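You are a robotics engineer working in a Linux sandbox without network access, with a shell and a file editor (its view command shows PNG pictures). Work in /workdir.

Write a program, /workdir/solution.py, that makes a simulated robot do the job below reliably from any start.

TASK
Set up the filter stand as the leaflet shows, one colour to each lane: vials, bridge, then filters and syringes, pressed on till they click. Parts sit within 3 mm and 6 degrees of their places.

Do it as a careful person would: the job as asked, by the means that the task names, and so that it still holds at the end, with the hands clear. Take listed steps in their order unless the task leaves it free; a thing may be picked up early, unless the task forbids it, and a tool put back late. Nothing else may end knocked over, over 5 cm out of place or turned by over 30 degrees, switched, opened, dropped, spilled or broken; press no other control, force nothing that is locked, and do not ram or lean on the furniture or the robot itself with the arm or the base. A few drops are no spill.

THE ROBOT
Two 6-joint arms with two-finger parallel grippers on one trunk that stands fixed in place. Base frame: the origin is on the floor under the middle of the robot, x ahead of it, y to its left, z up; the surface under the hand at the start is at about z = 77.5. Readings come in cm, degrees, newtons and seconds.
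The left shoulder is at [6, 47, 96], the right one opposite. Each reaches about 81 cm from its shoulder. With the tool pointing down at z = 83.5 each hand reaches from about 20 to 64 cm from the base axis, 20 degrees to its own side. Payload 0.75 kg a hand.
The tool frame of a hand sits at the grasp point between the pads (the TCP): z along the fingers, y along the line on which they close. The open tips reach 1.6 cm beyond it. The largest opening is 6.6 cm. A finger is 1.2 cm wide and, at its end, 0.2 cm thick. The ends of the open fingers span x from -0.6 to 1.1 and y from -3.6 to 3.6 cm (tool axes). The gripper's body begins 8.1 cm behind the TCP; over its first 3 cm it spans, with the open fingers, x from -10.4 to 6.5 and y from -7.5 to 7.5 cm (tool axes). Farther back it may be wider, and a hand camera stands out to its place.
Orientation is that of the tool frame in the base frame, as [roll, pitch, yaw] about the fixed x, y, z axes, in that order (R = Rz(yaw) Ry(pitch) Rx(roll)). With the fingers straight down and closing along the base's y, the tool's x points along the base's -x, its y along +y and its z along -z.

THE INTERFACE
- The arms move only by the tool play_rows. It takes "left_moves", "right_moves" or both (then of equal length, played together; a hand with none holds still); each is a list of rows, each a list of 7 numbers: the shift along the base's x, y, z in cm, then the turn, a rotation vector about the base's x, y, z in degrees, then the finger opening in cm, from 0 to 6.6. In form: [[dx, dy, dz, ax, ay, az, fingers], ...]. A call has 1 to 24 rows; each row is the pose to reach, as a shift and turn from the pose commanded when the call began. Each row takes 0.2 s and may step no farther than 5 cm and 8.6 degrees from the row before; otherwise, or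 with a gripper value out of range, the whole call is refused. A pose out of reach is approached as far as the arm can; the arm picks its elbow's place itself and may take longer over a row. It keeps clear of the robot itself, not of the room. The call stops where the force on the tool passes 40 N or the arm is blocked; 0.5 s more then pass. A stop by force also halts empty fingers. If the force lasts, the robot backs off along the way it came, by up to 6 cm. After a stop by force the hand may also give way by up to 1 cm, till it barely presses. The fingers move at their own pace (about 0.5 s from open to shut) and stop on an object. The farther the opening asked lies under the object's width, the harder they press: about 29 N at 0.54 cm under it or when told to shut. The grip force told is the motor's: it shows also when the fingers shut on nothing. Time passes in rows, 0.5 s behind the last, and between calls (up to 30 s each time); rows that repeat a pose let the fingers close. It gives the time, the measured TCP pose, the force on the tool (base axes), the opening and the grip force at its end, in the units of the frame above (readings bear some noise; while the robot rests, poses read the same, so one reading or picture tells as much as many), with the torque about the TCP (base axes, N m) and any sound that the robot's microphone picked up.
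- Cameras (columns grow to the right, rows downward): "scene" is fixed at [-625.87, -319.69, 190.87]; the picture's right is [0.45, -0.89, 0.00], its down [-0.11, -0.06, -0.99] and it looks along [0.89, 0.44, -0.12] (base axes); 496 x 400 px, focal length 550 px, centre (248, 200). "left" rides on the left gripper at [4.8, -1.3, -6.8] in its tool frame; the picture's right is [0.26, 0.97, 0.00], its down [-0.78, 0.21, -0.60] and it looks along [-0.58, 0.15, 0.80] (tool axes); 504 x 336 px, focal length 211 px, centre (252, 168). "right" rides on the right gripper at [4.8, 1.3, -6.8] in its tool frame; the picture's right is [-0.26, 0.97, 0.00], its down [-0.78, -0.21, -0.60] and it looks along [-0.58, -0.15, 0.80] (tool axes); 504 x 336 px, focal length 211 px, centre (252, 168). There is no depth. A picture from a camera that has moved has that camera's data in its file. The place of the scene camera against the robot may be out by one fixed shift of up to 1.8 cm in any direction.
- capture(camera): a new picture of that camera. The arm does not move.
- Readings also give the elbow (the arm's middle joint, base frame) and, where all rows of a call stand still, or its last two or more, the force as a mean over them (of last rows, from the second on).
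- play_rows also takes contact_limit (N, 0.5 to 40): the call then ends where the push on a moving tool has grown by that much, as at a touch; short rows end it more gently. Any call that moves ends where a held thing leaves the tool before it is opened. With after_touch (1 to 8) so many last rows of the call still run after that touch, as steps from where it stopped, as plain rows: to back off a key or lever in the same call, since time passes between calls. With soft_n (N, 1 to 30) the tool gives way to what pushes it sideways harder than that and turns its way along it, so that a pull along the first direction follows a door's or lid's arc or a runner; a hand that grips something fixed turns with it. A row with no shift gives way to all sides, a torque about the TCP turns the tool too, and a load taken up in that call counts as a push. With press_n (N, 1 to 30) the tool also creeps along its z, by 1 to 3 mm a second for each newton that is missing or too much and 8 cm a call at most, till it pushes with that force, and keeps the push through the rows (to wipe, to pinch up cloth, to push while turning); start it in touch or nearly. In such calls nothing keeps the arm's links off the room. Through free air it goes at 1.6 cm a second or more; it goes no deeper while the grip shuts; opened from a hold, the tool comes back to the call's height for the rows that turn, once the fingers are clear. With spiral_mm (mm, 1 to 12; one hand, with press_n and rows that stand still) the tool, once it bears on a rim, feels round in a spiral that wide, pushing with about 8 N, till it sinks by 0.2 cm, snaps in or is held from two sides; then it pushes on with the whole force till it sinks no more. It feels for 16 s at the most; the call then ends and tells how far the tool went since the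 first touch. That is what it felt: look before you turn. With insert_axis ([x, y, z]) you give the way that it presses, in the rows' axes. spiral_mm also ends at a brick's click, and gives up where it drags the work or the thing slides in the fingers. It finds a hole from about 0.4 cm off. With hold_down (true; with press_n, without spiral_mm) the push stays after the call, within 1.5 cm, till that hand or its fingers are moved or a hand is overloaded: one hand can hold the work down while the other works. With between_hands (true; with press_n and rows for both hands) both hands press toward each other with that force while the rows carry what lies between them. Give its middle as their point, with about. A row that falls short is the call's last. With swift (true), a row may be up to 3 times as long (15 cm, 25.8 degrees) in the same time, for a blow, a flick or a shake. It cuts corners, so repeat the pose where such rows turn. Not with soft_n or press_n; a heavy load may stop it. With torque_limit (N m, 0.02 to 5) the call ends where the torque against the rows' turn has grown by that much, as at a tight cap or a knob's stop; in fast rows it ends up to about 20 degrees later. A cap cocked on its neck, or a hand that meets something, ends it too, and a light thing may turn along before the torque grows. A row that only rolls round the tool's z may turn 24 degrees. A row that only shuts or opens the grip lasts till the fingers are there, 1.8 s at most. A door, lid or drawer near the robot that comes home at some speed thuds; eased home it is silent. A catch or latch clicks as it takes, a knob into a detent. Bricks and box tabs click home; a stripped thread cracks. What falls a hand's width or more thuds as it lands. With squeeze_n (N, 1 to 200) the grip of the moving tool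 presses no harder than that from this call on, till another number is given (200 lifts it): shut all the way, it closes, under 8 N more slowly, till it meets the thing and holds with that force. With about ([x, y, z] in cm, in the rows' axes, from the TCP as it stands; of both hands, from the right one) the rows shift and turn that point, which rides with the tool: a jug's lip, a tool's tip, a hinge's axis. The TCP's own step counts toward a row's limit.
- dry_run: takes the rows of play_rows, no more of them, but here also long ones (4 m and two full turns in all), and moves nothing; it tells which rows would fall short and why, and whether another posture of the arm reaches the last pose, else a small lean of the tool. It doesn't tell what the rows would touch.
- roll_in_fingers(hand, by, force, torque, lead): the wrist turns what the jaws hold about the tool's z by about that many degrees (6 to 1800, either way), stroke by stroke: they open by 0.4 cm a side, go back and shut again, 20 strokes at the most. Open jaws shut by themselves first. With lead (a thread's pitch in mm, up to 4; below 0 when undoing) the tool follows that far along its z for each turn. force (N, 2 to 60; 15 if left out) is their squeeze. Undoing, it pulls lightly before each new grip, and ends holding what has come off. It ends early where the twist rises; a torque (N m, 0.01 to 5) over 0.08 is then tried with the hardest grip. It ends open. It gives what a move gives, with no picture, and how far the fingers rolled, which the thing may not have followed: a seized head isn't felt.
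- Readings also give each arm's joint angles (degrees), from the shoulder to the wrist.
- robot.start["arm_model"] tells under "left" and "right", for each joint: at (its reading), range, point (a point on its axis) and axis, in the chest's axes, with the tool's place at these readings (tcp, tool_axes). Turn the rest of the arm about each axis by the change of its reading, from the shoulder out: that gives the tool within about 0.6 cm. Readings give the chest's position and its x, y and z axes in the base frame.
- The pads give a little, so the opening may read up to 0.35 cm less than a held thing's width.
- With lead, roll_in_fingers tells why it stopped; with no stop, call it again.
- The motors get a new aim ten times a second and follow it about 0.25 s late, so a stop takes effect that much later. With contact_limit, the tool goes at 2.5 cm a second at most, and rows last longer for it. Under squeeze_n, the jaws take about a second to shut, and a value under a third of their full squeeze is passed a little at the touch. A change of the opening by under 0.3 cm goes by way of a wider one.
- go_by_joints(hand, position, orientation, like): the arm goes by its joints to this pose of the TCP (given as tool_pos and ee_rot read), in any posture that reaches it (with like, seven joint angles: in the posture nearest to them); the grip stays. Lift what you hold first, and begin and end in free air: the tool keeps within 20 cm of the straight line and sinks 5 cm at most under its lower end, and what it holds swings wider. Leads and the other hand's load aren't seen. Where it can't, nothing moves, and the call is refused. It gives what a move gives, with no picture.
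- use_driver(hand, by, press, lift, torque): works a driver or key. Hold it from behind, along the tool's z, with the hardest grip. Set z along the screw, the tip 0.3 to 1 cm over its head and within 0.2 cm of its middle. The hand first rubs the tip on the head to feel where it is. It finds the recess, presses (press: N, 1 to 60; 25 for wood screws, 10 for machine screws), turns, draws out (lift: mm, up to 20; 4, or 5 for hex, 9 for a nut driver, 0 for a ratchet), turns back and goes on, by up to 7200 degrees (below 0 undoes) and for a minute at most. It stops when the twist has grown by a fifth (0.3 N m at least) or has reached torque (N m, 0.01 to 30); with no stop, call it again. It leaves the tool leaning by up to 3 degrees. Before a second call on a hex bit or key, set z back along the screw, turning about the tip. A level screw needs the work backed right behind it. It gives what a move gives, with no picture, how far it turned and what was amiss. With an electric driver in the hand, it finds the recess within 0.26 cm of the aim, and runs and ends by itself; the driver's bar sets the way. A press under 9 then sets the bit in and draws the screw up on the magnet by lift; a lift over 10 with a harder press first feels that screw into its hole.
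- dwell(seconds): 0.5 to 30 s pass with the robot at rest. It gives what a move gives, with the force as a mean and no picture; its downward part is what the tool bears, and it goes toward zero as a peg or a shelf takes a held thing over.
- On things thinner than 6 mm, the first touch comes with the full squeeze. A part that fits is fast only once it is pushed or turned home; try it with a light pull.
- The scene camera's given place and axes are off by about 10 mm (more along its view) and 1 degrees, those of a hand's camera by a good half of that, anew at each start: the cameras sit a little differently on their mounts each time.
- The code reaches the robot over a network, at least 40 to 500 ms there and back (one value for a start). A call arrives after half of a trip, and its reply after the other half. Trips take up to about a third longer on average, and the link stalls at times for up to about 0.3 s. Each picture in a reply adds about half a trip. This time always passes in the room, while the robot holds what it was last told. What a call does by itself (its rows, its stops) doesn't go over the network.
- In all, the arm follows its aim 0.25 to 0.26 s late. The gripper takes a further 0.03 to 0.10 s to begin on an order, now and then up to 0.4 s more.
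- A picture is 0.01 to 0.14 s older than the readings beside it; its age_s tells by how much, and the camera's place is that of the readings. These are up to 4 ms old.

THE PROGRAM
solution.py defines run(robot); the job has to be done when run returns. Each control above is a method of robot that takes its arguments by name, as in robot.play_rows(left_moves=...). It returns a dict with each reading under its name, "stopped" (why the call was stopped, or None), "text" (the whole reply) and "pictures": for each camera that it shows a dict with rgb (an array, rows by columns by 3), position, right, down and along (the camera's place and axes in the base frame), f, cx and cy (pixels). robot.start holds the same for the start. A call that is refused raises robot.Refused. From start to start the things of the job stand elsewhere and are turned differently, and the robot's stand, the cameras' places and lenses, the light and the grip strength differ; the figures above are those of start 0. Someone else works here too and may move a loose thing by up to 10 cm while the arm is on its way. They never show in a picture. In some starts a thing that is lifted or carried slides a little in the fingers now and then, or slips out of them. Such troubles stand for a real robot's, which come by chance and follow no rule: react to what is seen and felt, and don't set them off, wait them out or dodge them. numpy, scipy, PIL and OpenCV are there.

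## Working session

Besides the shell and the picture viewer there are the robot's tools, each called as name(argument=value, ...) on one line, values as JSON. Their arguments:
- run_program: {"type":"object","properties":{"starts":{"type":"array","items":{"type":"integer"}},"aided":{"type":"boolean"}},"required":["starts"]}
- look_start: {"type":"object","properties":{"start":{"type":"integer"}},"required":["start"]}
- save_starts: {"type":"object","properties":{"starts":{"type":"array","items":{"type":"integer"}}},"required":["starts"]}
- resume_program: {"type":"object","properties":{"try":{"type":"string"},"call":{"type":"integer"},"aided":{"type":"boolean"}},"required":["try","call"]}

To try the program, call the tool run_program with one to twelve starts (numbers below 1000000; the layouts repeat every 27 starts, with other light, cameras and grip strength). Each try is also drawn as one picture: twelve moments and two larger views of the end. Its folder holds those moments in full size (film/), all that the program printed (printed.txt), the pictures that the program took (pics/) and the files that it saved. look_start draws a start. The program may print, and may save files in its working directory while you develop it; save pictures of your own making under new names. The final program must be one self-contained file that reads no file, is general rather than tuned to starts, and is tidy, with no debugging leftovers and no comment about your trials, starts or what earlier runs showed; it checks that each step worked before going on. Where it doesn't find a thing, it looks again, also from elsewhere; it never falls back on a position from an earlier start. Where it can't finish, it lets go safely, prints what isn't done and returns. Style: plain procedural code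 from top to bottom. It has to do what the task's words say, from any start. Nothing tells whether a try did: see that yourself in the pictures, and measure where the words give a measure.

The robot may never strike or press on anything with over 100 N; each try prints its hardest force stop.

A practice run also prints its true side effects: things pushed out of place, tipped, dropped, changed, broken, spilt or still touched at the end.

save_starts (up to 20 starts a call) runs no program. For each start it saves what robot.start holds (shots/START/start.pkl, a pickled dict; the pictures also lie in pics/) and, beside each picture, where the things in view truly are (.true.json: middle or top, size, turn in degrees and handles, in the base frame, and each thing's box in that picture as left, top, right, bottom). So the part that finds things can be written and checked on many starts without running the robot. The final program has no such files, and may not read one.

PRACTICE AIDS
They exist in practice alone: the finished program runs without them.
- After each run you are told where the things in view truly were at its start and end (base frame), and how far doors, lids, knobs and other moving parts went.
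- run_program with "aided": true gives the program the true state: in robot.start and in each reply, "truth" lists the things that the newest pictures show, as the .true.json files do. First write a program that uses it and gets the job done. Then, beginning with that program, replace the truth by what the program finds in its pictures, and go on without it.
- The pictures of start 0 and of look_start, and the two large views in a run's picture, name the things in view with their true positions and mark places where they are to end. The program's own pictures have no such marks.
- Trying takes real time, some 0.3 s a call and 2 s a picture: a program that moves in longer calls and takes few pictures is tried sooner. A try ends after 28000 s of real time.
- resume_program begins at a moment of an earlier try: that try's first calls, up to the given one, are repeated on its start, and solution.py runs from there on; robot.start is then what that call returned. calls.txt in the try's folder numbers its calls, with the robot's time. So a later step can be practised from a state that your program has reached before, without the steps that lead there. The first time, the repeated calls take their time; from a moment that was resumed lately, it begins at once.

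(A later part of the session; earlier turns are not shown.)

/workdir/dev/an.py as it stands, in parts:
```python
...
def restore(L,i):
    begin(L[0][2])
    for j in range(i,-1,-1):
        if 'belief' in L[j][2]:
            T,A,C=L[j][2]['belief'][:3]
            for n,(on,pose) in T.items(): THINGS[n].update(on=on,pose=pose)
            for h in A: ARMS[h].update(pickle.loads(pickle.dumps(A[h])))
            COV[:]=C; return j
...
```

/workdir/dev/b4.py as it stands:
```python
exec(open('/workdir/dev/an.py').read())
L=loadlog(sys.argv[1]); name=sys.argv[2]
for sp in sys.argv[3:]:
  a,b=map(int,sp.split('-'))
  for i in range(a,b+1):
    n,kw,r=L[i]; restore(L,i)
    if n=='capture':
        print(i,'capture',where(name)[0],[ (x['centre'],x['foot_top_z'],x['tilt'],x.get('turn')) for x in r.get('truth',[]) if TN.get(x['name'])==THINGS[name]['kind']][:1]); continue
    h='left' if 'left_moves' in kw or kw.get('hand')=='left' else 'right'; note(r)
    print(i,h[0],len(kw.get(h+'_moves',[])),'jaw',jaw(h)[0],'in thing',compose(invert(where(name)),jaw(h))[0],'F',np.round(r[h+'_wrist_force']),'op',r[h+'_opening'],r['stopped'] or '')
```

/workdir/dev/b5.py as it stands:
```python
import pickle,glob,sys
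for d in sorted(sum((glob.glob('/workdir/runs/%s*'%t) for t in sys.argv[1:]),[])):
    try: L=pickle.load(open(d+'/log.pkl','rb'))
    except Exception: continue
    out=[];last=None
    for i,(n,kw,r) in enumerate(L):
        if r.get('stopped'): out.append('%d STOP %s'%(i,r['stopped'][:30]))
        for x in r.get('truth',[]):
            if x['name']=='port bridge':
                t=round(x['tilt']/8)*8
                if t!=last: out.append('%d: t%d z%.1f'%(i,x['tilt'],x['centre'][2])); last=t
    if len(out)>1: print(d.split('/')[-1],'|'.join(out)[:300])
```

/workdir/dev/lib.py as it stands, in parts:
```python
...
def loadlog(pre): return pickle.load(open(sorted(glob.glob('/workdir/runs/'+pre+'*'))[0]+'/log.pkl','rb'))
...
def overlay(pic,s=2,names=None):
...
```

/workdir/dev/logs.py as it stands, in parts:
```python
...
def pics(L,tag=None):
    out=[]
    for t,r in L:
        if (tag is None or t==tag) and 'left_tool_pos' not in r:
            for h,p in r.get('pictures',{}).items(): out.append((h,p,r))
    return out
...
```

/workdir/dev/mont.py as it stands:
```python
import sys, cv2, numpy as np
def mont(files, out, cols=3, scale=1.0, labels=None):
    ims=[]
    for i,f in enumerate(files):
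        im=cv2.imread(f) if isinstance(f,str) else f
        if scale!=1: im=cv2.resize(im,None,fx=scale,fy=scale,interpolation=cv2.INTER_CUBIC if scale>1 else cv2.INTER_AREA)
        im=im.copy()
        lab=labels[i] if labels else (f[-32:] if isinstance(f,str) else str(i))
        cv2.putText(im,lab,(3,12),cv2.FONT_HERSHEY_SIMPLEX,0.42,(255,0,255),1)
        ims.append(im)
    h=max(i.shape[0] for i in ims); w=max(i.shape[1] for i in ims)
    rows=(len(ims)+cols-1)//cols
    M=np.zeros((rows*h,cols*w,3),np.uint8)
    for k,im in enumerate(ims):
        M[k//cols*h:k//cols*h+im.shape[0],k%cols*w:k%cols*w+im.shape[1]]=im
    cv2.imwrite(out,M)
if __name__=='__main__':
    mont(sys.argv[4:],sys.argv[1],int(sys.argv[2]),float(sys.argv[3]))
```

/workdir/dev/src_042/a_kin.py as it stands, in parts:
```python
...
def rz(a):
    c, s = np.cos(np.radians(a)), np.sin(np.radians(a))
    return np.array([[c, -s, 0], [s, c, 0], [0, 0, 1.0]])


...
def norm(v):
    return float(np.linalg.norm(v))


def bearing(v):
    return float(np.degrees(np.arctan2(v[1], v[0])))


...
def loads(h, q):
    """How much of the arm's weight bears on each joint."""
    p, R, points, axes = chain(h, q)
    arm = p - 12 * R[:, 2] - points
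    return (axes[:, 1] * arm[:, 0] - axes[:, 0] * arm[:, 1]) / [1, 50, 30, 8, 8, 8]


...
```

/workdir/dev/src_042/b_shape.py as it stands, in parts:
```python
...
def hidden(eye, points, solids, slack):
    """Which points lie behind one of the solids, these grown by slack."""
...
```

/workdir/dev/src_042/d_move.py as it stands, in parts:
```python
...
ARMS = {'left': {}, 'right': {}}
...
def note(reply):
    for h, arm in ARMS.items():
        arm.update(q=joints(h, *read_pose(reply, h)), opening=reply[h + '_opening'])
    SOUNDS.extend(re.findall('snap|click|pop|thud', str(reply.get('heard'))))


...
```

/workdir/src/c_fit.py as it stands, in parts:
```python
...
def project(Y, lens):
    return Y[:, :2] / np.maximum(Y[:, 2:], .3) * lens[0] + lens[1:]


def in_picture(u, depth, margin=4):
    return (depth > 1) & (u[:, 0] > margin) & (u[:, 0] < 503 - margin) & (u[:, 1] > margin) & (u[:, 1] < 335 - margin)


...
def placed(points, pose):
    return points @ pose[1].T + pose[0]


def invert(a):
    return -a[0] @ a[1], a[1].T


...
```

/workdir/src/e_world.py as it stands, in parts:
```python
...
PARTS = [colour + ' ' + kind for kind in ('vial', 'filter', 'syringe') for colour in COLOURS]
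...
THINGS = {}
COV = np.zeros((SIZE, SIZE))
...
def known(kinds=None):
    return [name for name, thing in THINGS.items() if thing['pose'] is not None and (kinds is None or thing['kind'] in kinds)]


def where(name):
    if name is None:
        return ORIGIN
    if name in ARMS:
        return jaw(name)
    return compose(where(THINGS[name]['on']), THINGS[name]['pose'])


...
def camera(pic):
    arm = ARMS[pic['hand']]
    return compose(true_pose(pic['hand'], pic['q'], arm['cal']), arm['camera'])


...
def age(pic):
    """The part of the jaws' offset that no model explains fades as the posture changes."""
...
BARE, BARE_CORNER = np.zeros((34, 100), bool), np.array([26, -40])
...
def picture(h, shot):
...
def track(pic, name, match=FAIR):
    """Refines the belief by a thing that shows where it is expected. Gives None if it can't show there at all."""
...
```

```bash
cd /workdir && cat dev/lib.py; python3 dev/b4.py 044_start252 bridge 142-151; python3 dev/b4.py 044_start253 bridge 142-156; python3 - <<'E'
exec(open('/workdir/dev/an.py').read())
for t,rg in (('044_start252',range(144,152)),('044_start253',range(144,154))):
    L=loadlog(t)
    for i in rg:
        n,kw,r=L[i]
        print(t,i,n,[ (x['centre'],x['foot_top_z'],x['tilt'],x.get('turn')) for x in r.get('truth',[]) if x['name']=='port bridge'], r.get('left_finger_force'), r.get('heard'), r.get('stopped'))
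E
```

```text
import sys,glob,pickle,time,os
import numpy as np
sys.path.insert(0,'/workdir/dev')
from mont import mont
for f in sorted(glob.glob('/workdir/src/*.py')): exec(compile(open(f).read(),f,'exec'))
np.set_printoptions(precision=2, suppress=True, linewidth=220)
TN={'filter stand':'stand','port bridge':'bridge','collecting vial':'vial','disc filter':'filter','sample syringe':'syringe','filter block':'filter block','syringe block':'syringe block'}
def loadlog(pre): return pickle.load(open(sorted(glob.glob('/workdir/runs/'+pre+'*'))[0]+'/log.pkl','rb'))
def alltruth(L):
    T={}
    for n,kw,r in L:
        for x in r.get('truth',[]): T[x['name'],round(x['centre'][0]/1.5),round(x['centre'][1]/1.5)]=x
    return list(T.values())
def overlay(pic,s=2,names=None):
    im=cv2.resize(cv2.cvtColor((255*(pic['img'].clip(0,255)/255.)**.8).astype(np.uint8),cv2.COLOR_RGB2BGR),None,fx=s,fy=s,interpolation=cv2.INTER_CUBIC)
    items=[(finger_outline(pic.get('op',ARMS[pic['hand']]['opening'])),invert(ARMS[pic['hand']]['camera']))]
    for name in names or known():
        rel=relation(pic,name)[0]; items.append((viewer(pic,name)(rel),rel))
    for E,rel in items:
        for p in project(E[0]@rel[1].T+rel[0],pic['lens']):
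            if np.abs(p).max()<2000: cv2.circle(im,(int((p[0]+.5)*s),int((p[1]+.5)*s)),1 if s>1 else 0,(255,0,255),-1)
    return cv2.rotate(im,cv2.ROTATE_180)
142 l 8 jaw [31.73 19.47 88.67] in thing [-0.88  0.03 11.18] F [  7. -11.  -3.] op 5.21 
143 capture [31.99 20.31 77.49] [([31.9, 20.1, 79.3], [77.5, 81.1], 0, None)]
144 l 4 jaw [31.67 19.1  85.8 ] in thing [-1.26 -0.02  8.31] F [ 1. -3.  6.] op 5.21 
145 capture [31.99 20.31 77.48] [([31.9, 20.1, 79.3], [77.5, 81.1], 0, None)]
146 l 10 jaw [32.18 20.43 80.29] in thing [ 0.17 -0.15  2.8 ] F [ 2. -3.  4.] op 5.21 
147 l 3 jaw [32.12 20.5  80.03] in thing [ 0.21 -0.07  2.55] F [-0.  0.  4.] op 5.21 
148 l 4 jaw [32.11 20.49 80.01] in thing [ 0.2  -0.06  2.53] F [-2.  2.  0.] op 3.17 
149 l 6 jaw [32.2  20.32 83.8 ] in thing [ 0.06 -0.19  6.32] F [ 0.  0. -8.] op 0.0 
150 l 4 jaw [32.16 20.34 83.87] in thing [ 0.06 -0.15  6.39] F [-1.  1. -3.] op 4.0 
151 l 2 jaw [32.18 20.34 83.6 ] in thing [ 0.08 -0.17  6.12] F [-4.  6.  3.] op 4.0 
142 l 21 jaw [31.76 16.22 88.74] in thing [ 0.06  0.01 11.22] F [ 9. -9. -2.] op 5.23 
143 capture [31.75 16.17 77.52] [([32.2, 15.9, 79.3], [77.5, 81.1], 0, None)]
144 l 4 jaw [31.81 16.29 86.01] in thing [ 0.11 -0.04  8.49] F [ 1. -2.  5.] op 5.23 
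145 capture [31.75 16.18 77.51] [([32.2, 15.9, 79.3], [77.5, 81.1], 0, None)]
146 l 10 jaw [32.17 15.45 81.8 ] in thing [-0.75 -0.38  4.29] F [-5.  6. 27.] op 5.17 
147 l 4 jaw [32.41 15.45 81.79] in thing [-0.75 -0.62  4.27] F [-7. 11. 30.] op 5.2 
148 l 4 jaw [32.76 15.49 81.73] in thing [-0.73 -0.97  4.22] F [-3.  9. 30.] op 5.3 
149 l 4 jaw [31.92 16.14 79.07] in thing [-0.05 -0.16  1.55] F [ 2.  3. 12.] op 5.25 
150 l 4 jaw [32.01 16.18 79.08] in thing [-0.01 -0.25  1.56] F [-0.  3.  4.] op 3.12 
151 l 6 jaw [31.94 16.23 82.57] in thing [ 0.04 -0.18  5.06] F [ -0.   0. -11.] op 3.12 
152 l 24 jaw [36.31 20.37 92.16] in thing [ 4.   -4.71 14.66] F [-8.  7. -3.] op 3.12 
153 l 22 jaw [38.53 27.03 91.17] in thing [10.55 -7.21 13.67] F [-10.   6.  -3.] op 3.12 
154 capture [38.64 27.08 89.68] [([37.5, 18.9, 90.3], [87.2, 93.5], 90, None)]
155 l 5 jaw [45.51 26.89 91.22] in thing [-0.05  0.01  1.55] F [-11.   6.  -4.] op 3.12 
156 l 5 jaw [45.4  26.87 89.85] in thing [-0.05  0.01  1.55] F [2. 0. 4.] op 3.12 
044_start252 144 play_rows [([31.9, 20.1, 79.3], [77.5, 81.1], 0, None)] 0.0 None None
044_start252 145 capture [([31.9, 20.1, 79.3], [77.5, 81.1], 0, None)] None None None
044_start252 146 play_rows [([31.9, 20.1, 79.3], [77.5, 81.1], 0, None)] 0.0 None None
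044_start252 147 play_rows [([31.9, 20.1, 79.3], [77.5, 81.1], 0, None)] 0.1 None None
044_start252 148 play_rows [([32.0, 20.1, 79.3], [77.5, 81.1], 0, None)] 33.0 None None
044_start252 149 play_rows [([34.8, 19.2, 79.1], [77.5, 80.7], 90, None)] 25.3 None None
044_start252 150 play_rows [([34.8, 19.2, 79.1], [77.5, 80.7], 90, None)] 0.2 None None
044_start252 151 play_rows [([34.8, 19.2, 79.1], [77.5, 80.7], 90, None)] 0.1 None None
044_start253 144 play_rows [([32.2, 15.9, 79.3], [77.5, 81.1], 0, None)] 0.1 None None
044_start253 145 capture [([32.2, 15.9, 79.3], [77.5, 81.1], 0, None)] None None None
044_start253 146 play_rows [([33.4, 23.4, 79.3], [77.5, 81.1], 0, None)] 0.1 None None
044_start253 147 play_rows [([33.6, 23.4, 79.5], [77.5, 81.4], 6, None)] 0.1 None None
044_start253 148 play_rows [([33.9, 23.4, 79.6], [77.5, 81.8], 15, None)] 2.1 None None
044_start253 149 play_rows [([33.5, 24.0, 79.1], [77.5, 80.7], 90, None)] 0.5 None None
044_start253 150 play_rows [([33.4, 24.0, 79.1], [77.5, 80.7], 90, None)] 25.3 None None
044_start253 151 play_rows [([33.2, 24.0, 81.7], [78.6, 84.8], 90, None)] 26.2 None None
044_start253 152 play_rows [([29.0, 22.0, 90.8], [86.6, 94.9], 93, None)] 25.6 None None
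044_start253 153 play_rows [([37.5, 18.9, 90.3], [87.2, 93.5], 90, None)] 25.8 None None
```

```bash
cd /workdir && cat dev/q10.py dev/a3.py; ls runs/*044_start252; grep -n "put bridge" runs/*044_start252/trace.txt; python3 dev/a3.py 2 1 044_start252:152,154,156,158,160,164
```

```text
exec(open('/workdir/dev/an.py').read())
ims=[];lab=[]
for tag in sys.argv[1:]:
    L=loadlog(tag); i0=len(L)-48 if '038' in tag else 153 if '037' in tag else 147; L=L[:160] if tag=='042_start162' else L; T=alltruth(L[i0:]); j=restore(L,len(L)-1); BARE[:]=L[j][2]['belief'][3]; pics=[]
    THINGS['bridge'].update(on=None,pose=None)
    for i in range(i0,len(L)):
        if L[i][0]=='capture':
            h=L[i][1]['camera']; pic=picture(h,L[i][2]['pictures'][h]); pics.append(pic)
            for n in known():
                if n!='monitor' and norm(where(n)[0]-camera(pic)[0])<55: age(pic); track(pic,n)
    t=time.time(); print(tag,[(x['centre'],x['yaw'],x['tilt']) for x in T if x['name']=='port bridge'][-1:])
    for k,pic in enumerate(pics):
        for f in candidates(pic,'bridge',None,True): print('  ',k,(f['pose'][0]+1.8*f['pose'][1][:,2]).round(1),'yaw %.0f m %.2f n %d score %.0f'%(bearing(f['pose'][1][:,0]),f['match'],f['count'],f['score']))
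    print(' t %.0f'%(time.time()-t))
    if recover('bridge',pics,45):
        p,R=where('bridge'); print(' ->',p+1.8*R[:,2],bearing(R[:,0]),R[2],np.sqrt(np.diag(COV)[THINGS['bridge']['states']]))
        for pic in sorted(pics,key=lambda p:-len(viewer(p,'bridge')(relation(p,'bridge')[0])[0])/norm(relation(p,'bridge')[0][0]))[:2]:
            ims.append(overlay(pic,2,['bridge'])); lab.append(tag[-3:])
        if '038' in tag:
            for m in PARTS[:4]: THINGS[m].update(on='stand',pose=seat(m)[1])
        n='bridge'
        for leg in range(4):
            t=time.time(); cost,h,tw,k,pl=plan_righting(n) if fallen(where(n)) else plan_route(n)
            if not h: print('NO PLAN',time.time()-t); break
            g=seat_pose(pl); H=ALL_HOLDS[n][k]['pose']; A=applied(where(n),tw,H)
            print('   %.0f %s hold'%(cost,h),H[0],H[1][:,2],'world z',A[1][:,2],'x',A[1][:,0],'->',pl[0],g[0],'yaw %.0f'%bearing(g[1][:,0]),g[1][2],'%.0fs'%(time.time()-t))
            if pl[0]: break
            THINGS[n]['pose']=g
if ims: mont(ims,'/workdir/view/a.png',2,.75,lab)
exec(open('/workdir/dev/an.py').read())
ims=[];lab=[]
for spec in sys.argv[3:]:
  run,calls=spec.split(':'); L=loadlog(run)
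  for i in map(int,calls.split(',')):
    while L[i][0]!='capture': i+=1
    restore(L,i); h=L[i][1]['camera']; pic=picture(h,L[i][2]['pictures'][h]); ARMS[h]['q']=pic['q']
    ims.append(overlay(pic,2 if float(sys.argv[2])>1 else 1)); lab.append(run.split('start')[-1]+':'+str(i))
mont(ims,'/workdir/view/a.png',int(sys.argv[1]),float(sys.argv[2])/(2 if float(sys.argv[2])>1 else 1),lab)
calls.txt
film
film.png
log.pkl
pics
printed.txt
solution.py
trace.txt
```

View /workdir/view/a.png

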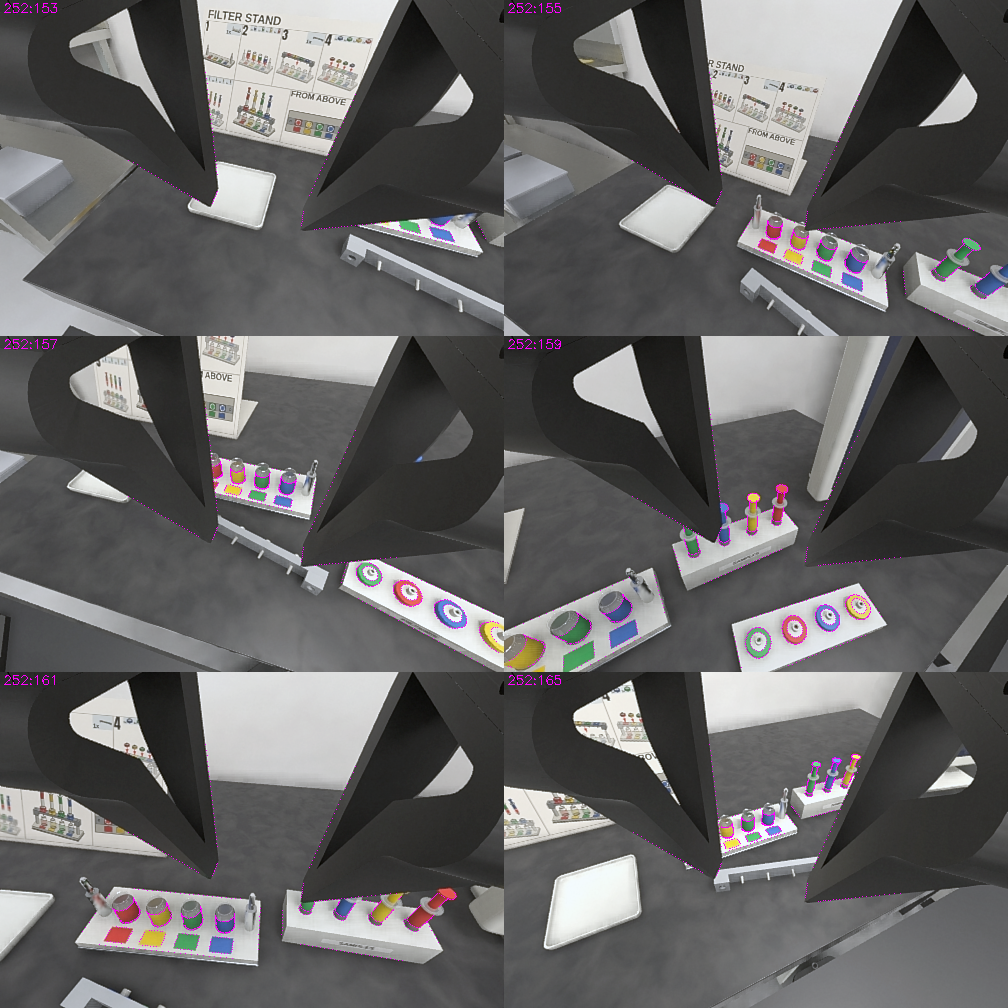

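```bash
cd /workdir && cat > dev/c1.py <<'E'
exec(open('/workdir/dev/an.py').read())
L=loadlog(sys.argv[1]); i=int(sys.argv[2]); j=restore(L,i); BARE[:]=L[j][2]['belief'][3]
print([(x['centre'],x['yaw'],x['tilt']) for x in L[i][2]['truth'] if x['name']=='port bridge'])
for n in known(): 
    if n not in PARTS: print(n,where(n)[0],bearing(where(n)[1][:,0]),where(n)[1][2])
E
python3 dev/c1.py 044_start252 164; sed -i 's/153 if .037. in tag else 147/153 if "037" in tag else 151 if "044" in tag else 147/' dev/q10.py; cp view/a.png view/a0.png; python3 dev/q10.py 044_start252
```

```text
[([34.8, 19.2, 79.1], 75.0, 90)]
stand [48.02 22.96 77.49] -91.4814829074103 [-0.  0.  1.]
filter block [32.02 -6.61 77.51] -105.30981469123115 [-0. -0.  1.]
syringe block [48.98 -4.45 77.51] 84.92767989637522 [-0. -0.  1.]
monitor [ 45.28 -40.35  77.5 ] -103.0 [0. 0. 1.]
044_start252 [([34.8, 19.2, 79.1], 75.0, 90)]
   0 [34.8 19.3 79.1] yaw 75 m 0.92 n 56 score 40
   1 [34.7 19.3 79.3] yaw 75 m 0.93 n 41 score 31
   2 [34.9 19.4 79.1] yaw 75 m 0.95 n 57 score 46
   2 [35.7 19.1 79.1] yaw -106 m 0.88 n 43 score 26
   5 [34.8 19.2 79.3] yaw 75 m 0.89 n 48 score 30
   6 [34.8 19.4 79.1] yaw 76 m 0.98 n 60 score 56
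 t 7
 -> [34.85 19.33 79.1 ] 74.97768965763215 [ 0.  1. -0.] [0.19 0.12 0.24 0.92 0.41 0.35]
NO PLAN 5.897287607192993
```

```bash
cd /workdir && python3 dev/b5.py 037 038 041 042 043 044 | cut -c1-200; cat dev/mont.py
```

```text
037_start135 0: t0 z79.3|150: t14 z95.9|153: t1 z89.4
037_start137 0: t0 z79.3|147 STOP stopped in row 24 (left hand):|147: t90 z79.1
037_start138 0: t0 z79.3|146: t5 z92.4|148: t1 z91.8
037_start144 0: t0 z79.3|154: t15 z94.4|155: t1 z91.7
037_start152 0: t0 z79.3|158: t17 z94.7|159: t1 z92.2
037_start157 0: t0 z79.3|157: t16 z91.9|158: t1 z91.2
038_start162 0: t0 z79.3|115: t16 z92.7|116: t0 z79.3
038_start165 0: t0 z79.3|117: t9 z89.6|118: t3 z79.9
038_start166 0: t0 z79.3|171: t74 z14.9|172: t144 z1.7
038_start170 0: t0 z79.3|115: t16 z94.0|116: t3 z98.4|117: t169 z80.8
038_start173 0: t0 z79.3|125: t15 z99.1|126: t90 z79.1
038_start175 0: t0 z79.3|130: t90 z79.1
041_start217 0: t0 z79.3|175: t34 z87.8|176: t1 z91.1|625 STOP stopped in row 9 (right hand):
041_start223 0: t0 z79.3|162 STOP stopped in row 6 (left hand): 
041_start224 0: t0 z79.3|181: t17 z92.5|182: t1 z91.6
041_start226 0: t0 z79.3|146: t10 z95.2|147: t1 z91.5
041_start235 0: t0 z79.3|164: t11 z90.9|166: t0 z89.6
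042_start162 0: t0 z79.3|137: t5 z96.2|139: t96 z79.2|165: t144 z79.2
042_start170 0: t0 z79.3|196: t19 z100.5|197: t90 z79.1|243: t82 z92.3|244: t4 z99.2|248: t5 z79.9|251: t0 z79.3
042_start173 0: t0 z79.3|140: t17 z82.8
042_start217 0: t0 z79.3|218: t41 z94.8|219: t2 z91.2
042_start242 0: t0 z79.3|149: t5 z96.9|150: t0 z79.3|179: t11 z90.5|181: t0 z89.4
043_start162 0: t0 z79.3|148: t7 z86.7|149: t0 z79.3
043_start173 0: t0 z79.3|144: t149 z80.9
043_start242 0: t0 z79.3|177: t5 z96.5|178: t0 z91.6
043_start243 0: t0 z79.3|145: t6 z95.4|146: t90 z79.1|175: t29 z97.9|176: t3 z82.9|194: t78 z103.7|195: t21 z89.3|196: t3 z83.0|205: t71 z106.0|206: t34 z88.9|207: t3 z83.0|216: t53 z93.2|217: t75 z84
043_start244 0: t0 z79.3|189: t35 z88.1|190: t1 z91.4
043_start245 0: t0 z79.3|144 STOP stopped in row 10 (left hand):|144: t180 z79.3
043_start246 0: t0 z79.3|147: t9 z89.5|148: t0 z79.3|179: t15 z92.9|180: t2 z91.5
043_start247 0: t0 z79.3|137: t144 z79.2
043_start248 0: t0 z79.3|150: t5 z96.2|151: t1 z81.1|181: t13 z99.2|182: t0 z83.1
043_start250 0: t0 z79.3|171: t11 z95.0|172: t1 z83.5
043_start251 0: t0 z79.3|157: t17 z92.8|158: t176 z79.8
044_start252 0: t0 z79.3|149: t90 z79.1
044_start253 0: t0 z79.3|147: t6 z79.5|148: t15 z79.6|149: t90 z79.1|152: t93 z90.8|153: t90 z90.3|183: t144 z79.2
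044_start260 0: t0 z79.3|206: t18 z92.9|207: t0 z91.4
044_start262 0: t0 z79.3|163: t16 z102.3|165: t8 z106.7|167: t0 z91.0
import sys, cv2, numpy as np
def mont(files, out, cols=3, scale=1.0, labels=None):
    ims=[]
    for i,f in enumerate(files):
        im=cv2.imread(f) if isinstance(f,str) else f
        if scale!=1: im=cv2.resize(im,None,fx=scale,fy=scale,interpolation=cv2.INTER_CUBIC if scale>1 else cv2.INTER_AREA)
        im=im.copy()
        lab=labels[i] if labels else (f[-32:] if isinstance(f,str) else str(i))
        cv2.putText(im,lab,(3,12),cv2.FONT_HERSHEY_SIMPLEX,0.42,(255,0,255),1)
        ims.append(im)
    h=max(i.shape[0] for i in ims); w=max(i.shape[1] for i in ims)
    rows=(len(ims)+cols-1)//cols
    M=np.zeros((rows*h,cols*w,3),np.uint8)
    for k,im in enumerate(ims):
        M[k//cols*h:k//cols*h+im.shape[0],k%cols*w:k%cols*w+im.shape[1]]=im
    cv2.imwrite(out,M)
if __name__=='__main__':
    mont(sys.argv[4:],sys.argv[1],int(sys.argv[2]),float(sys.argv[3]))
```

```bash
cd /workdir && cat > dev/c2.py <<'E'
exec(open('/workdir/dev/an.py').read())
CASES=[('037_start137',147,999),('038_start170',117,999),('038_start173',126,999),('038_start175',130,999),('042_start162',139,160),('042_start162',165,999),('042_start170',197,215),('043_start243',146,163),('043_start245',144,999),('043_start247',137,999),('043_start251',158,999),('043_start173',144,999),('042_start173',140,999),('044_start252',149,999),('044_start253',183,999)]
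if __name__=='__main__' and sys.argv[0].endswith('c2.py'):
  out=[];ims=[];lab=[]
  for tag,a,b in CASES:
    L=loadlog(tag)
    if '038' in tag: a=max(a,len(L)-48)
    L=L[:min(b,a+48)]; T=[x for n,k,r in L[a:] for x in r.get('truth',[]) if x['name']=='port bridge']
    j=restore(L,len(L)-1); BARE[:]=L[j][2]['belief'][3]; pics=[]
    THINGS['bridge'].update(on=None,pose=None)
    for i in range(a+1,len(L)):
        if L[i][0]=='capture':
            h=L[i][1]['camera']; note(L[i-1][2]); pic=picture(h,L[i][2]['pictures'][h]); pics.append(pic)
            for n in known():
                if n!='monitor' and norm(where(n)[0]-camera(pic)[0])<55: age(pic); track(pic,n)
    if not T or not pics: print(tag,'none'); continue
    print(tag,len(pics),T[-1]['centre'],T[-1]['yaw'],T[-1]['tilt'])
    out.append((tag,T[-1],pics,pickle.dumps((THINGS,ARMS,COV,BARE))))
    c=np.array(T[-1]['centre'])
    def sc(p):
        e,A=camera(p); Y=(c+np.outer([-10,-5,0,5,10],rz(T[-1]['yaw'])[:,0])-e)@A; u=project(Y,p['lens'])
        return (in_picture(u,Y[:,2])&~hidden(invert(ARMS[p['hand']]['camera'])[0]*0+ARMS[p['hand']]['camera'][0],placed(Y,ARMS[p['hand']]['camera']),p['fingers'],0)).sum()-norm(c-e)/50
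    p=max(pics,key=sc); ims.append(overlay(p,1,['stand'])); lab.append(tag+' %d'%T[-1]['tilt'])
  pickle.dump(out,open('/workdir/dev/falls.pkl','wb')); mont(ims,'/workdir/view/a.png',3,1,lab)
E
python3 dev/c2.py
```

```text
037_start137 8 [38.0, 4.0, 79.1] 165.0 90
038_start170 24 [55.2, -9.7, 80.8] -146.0 169
038_start173 24 [28.7, 1.1, 79.1] 37.0 90
038_start175 24 [40.9, -0.1, 79.1] 96.0 90
042_start162 7 [55.6, 29.4, 79.2] -9.0 96
042_start162 7 [55.9, 30.3, 79.2] -16.0 144
042_start170 5 [32.0, -10.0, 79.1] 129.0 90
043_start243 5 [53.0, 24.1, 79.1] 13.0 90
043_start245 20 [33.5, 12.4, 79.3] 97.0 180
043_start247 21 [40.3, 3.0, 79.2] 105.0 144
043_start251 20 [37.1, -2.5, 79.8] 154.0 176
043_start173 20 [49.5, -12.3, 80.9] 34.0 149
042_start173 20 [49.9, -11.1, 82.8] 40.0 17
044_start252 7 [34.8, 19.2, 79.1] 75.0 90
044_start253 22 [36.0, 20.1, 79.2] -82.0 144
```

View /workdir/view/a.png

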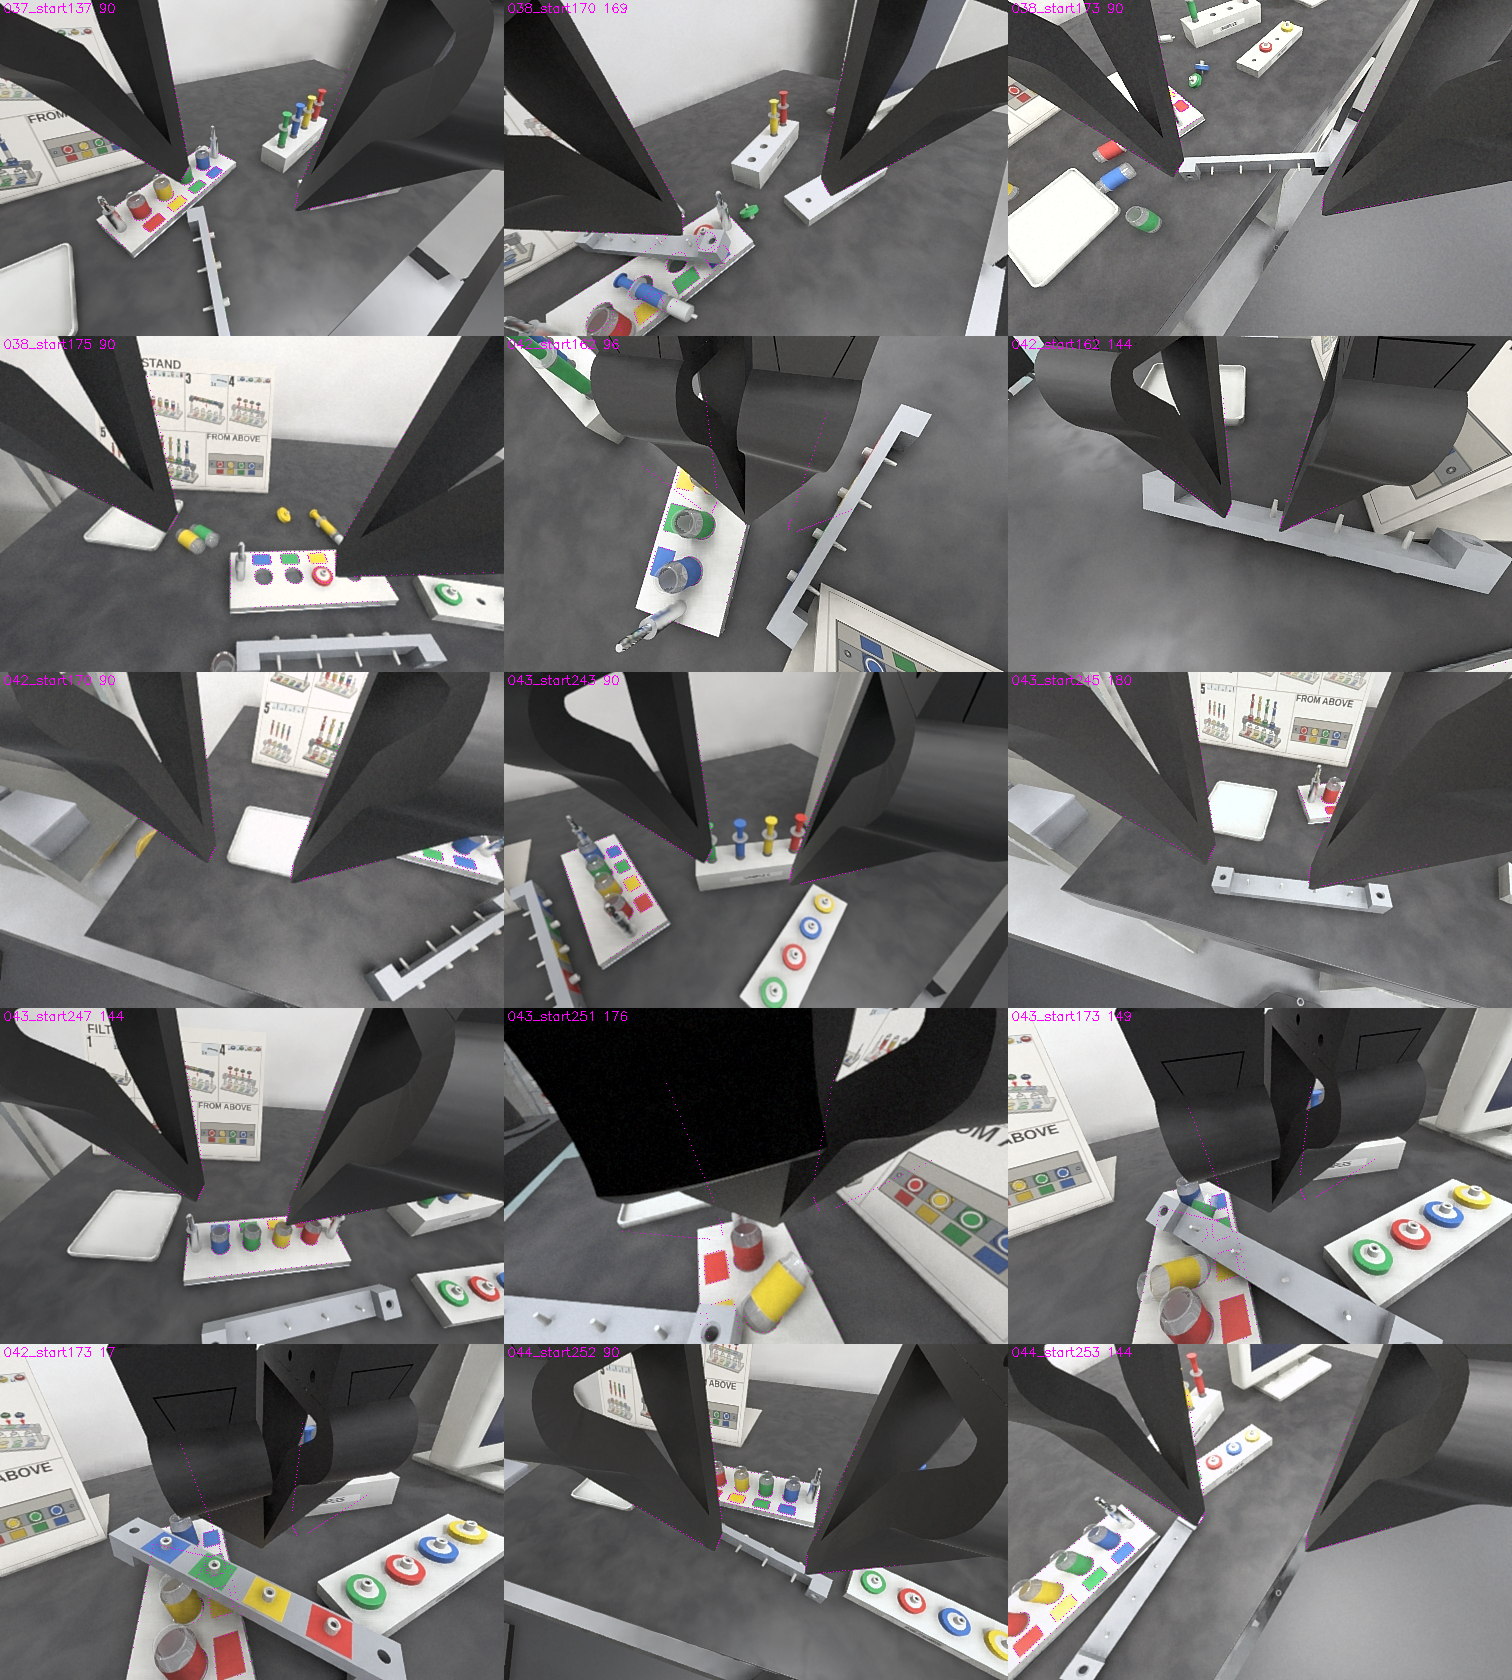

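```bash
cd /workdir && cat > dev/c3.py <<'E'
exec(open('/workdir/dev/an.py').read())
F=pickle.load(open('/workdir/dev/falls.pkl','rb'))
def load(k):
    global tag,T,pics
    tag,T,pics,b=F[k]; t,a,c,bare=pickle.loads(b); THINGS.clear(); THINGS.update(t); COV[:]=c; BARE[:]=bare
    for h in a: ARMS[h].clear(); ARMS[h].update(a[h])
def bestpics(n=1):
    c=np.array(T['centre'])
    def sc(p):
        e,A=camera(p); Y=(c+np.outer([-10,-5,0,5,10],rz(T['yaw'])[:,0])-e)@A; u=project(Y,p['lens'])
        return (in_picture(u,Y[:,2])&~hidden(ARMS[p['hand']]['camera'][0],placed(Y,ARMS[p['hand']]['camera']),p['fingers'],0)).sum()-norm(c-e)/50
    return sorted(pics,key=sc)[::-1][:n]
if sys.argv[0].endswith('c3.py'):
  ims=[];lab=[]
  for k in range(len(F)):
    load(k); p=bestpics()[0]; img=cv2.GaussianBlur(p['img'],(0,0),1)
    b=(img[...,2]-img[...,0])/(img.mean(2)+30); light=img.mean(2)/np.percentile(img.mean(2),98)
    v=np.dstack([np.clip(b*2500,0,255)*(light>.3),light.clip(0,1)*150,np.clip(b*2500,0,255)*(light>.3)]).astype(np.uint8)
    ims.append(cv2.rotate(v,cv2.ROTATE_180)); lab.append(tag)
  mont(ims,'/workdir/view/a.png',3,.8,lab)
E
python3 dev/c3.py
```

```text
(no output)
```

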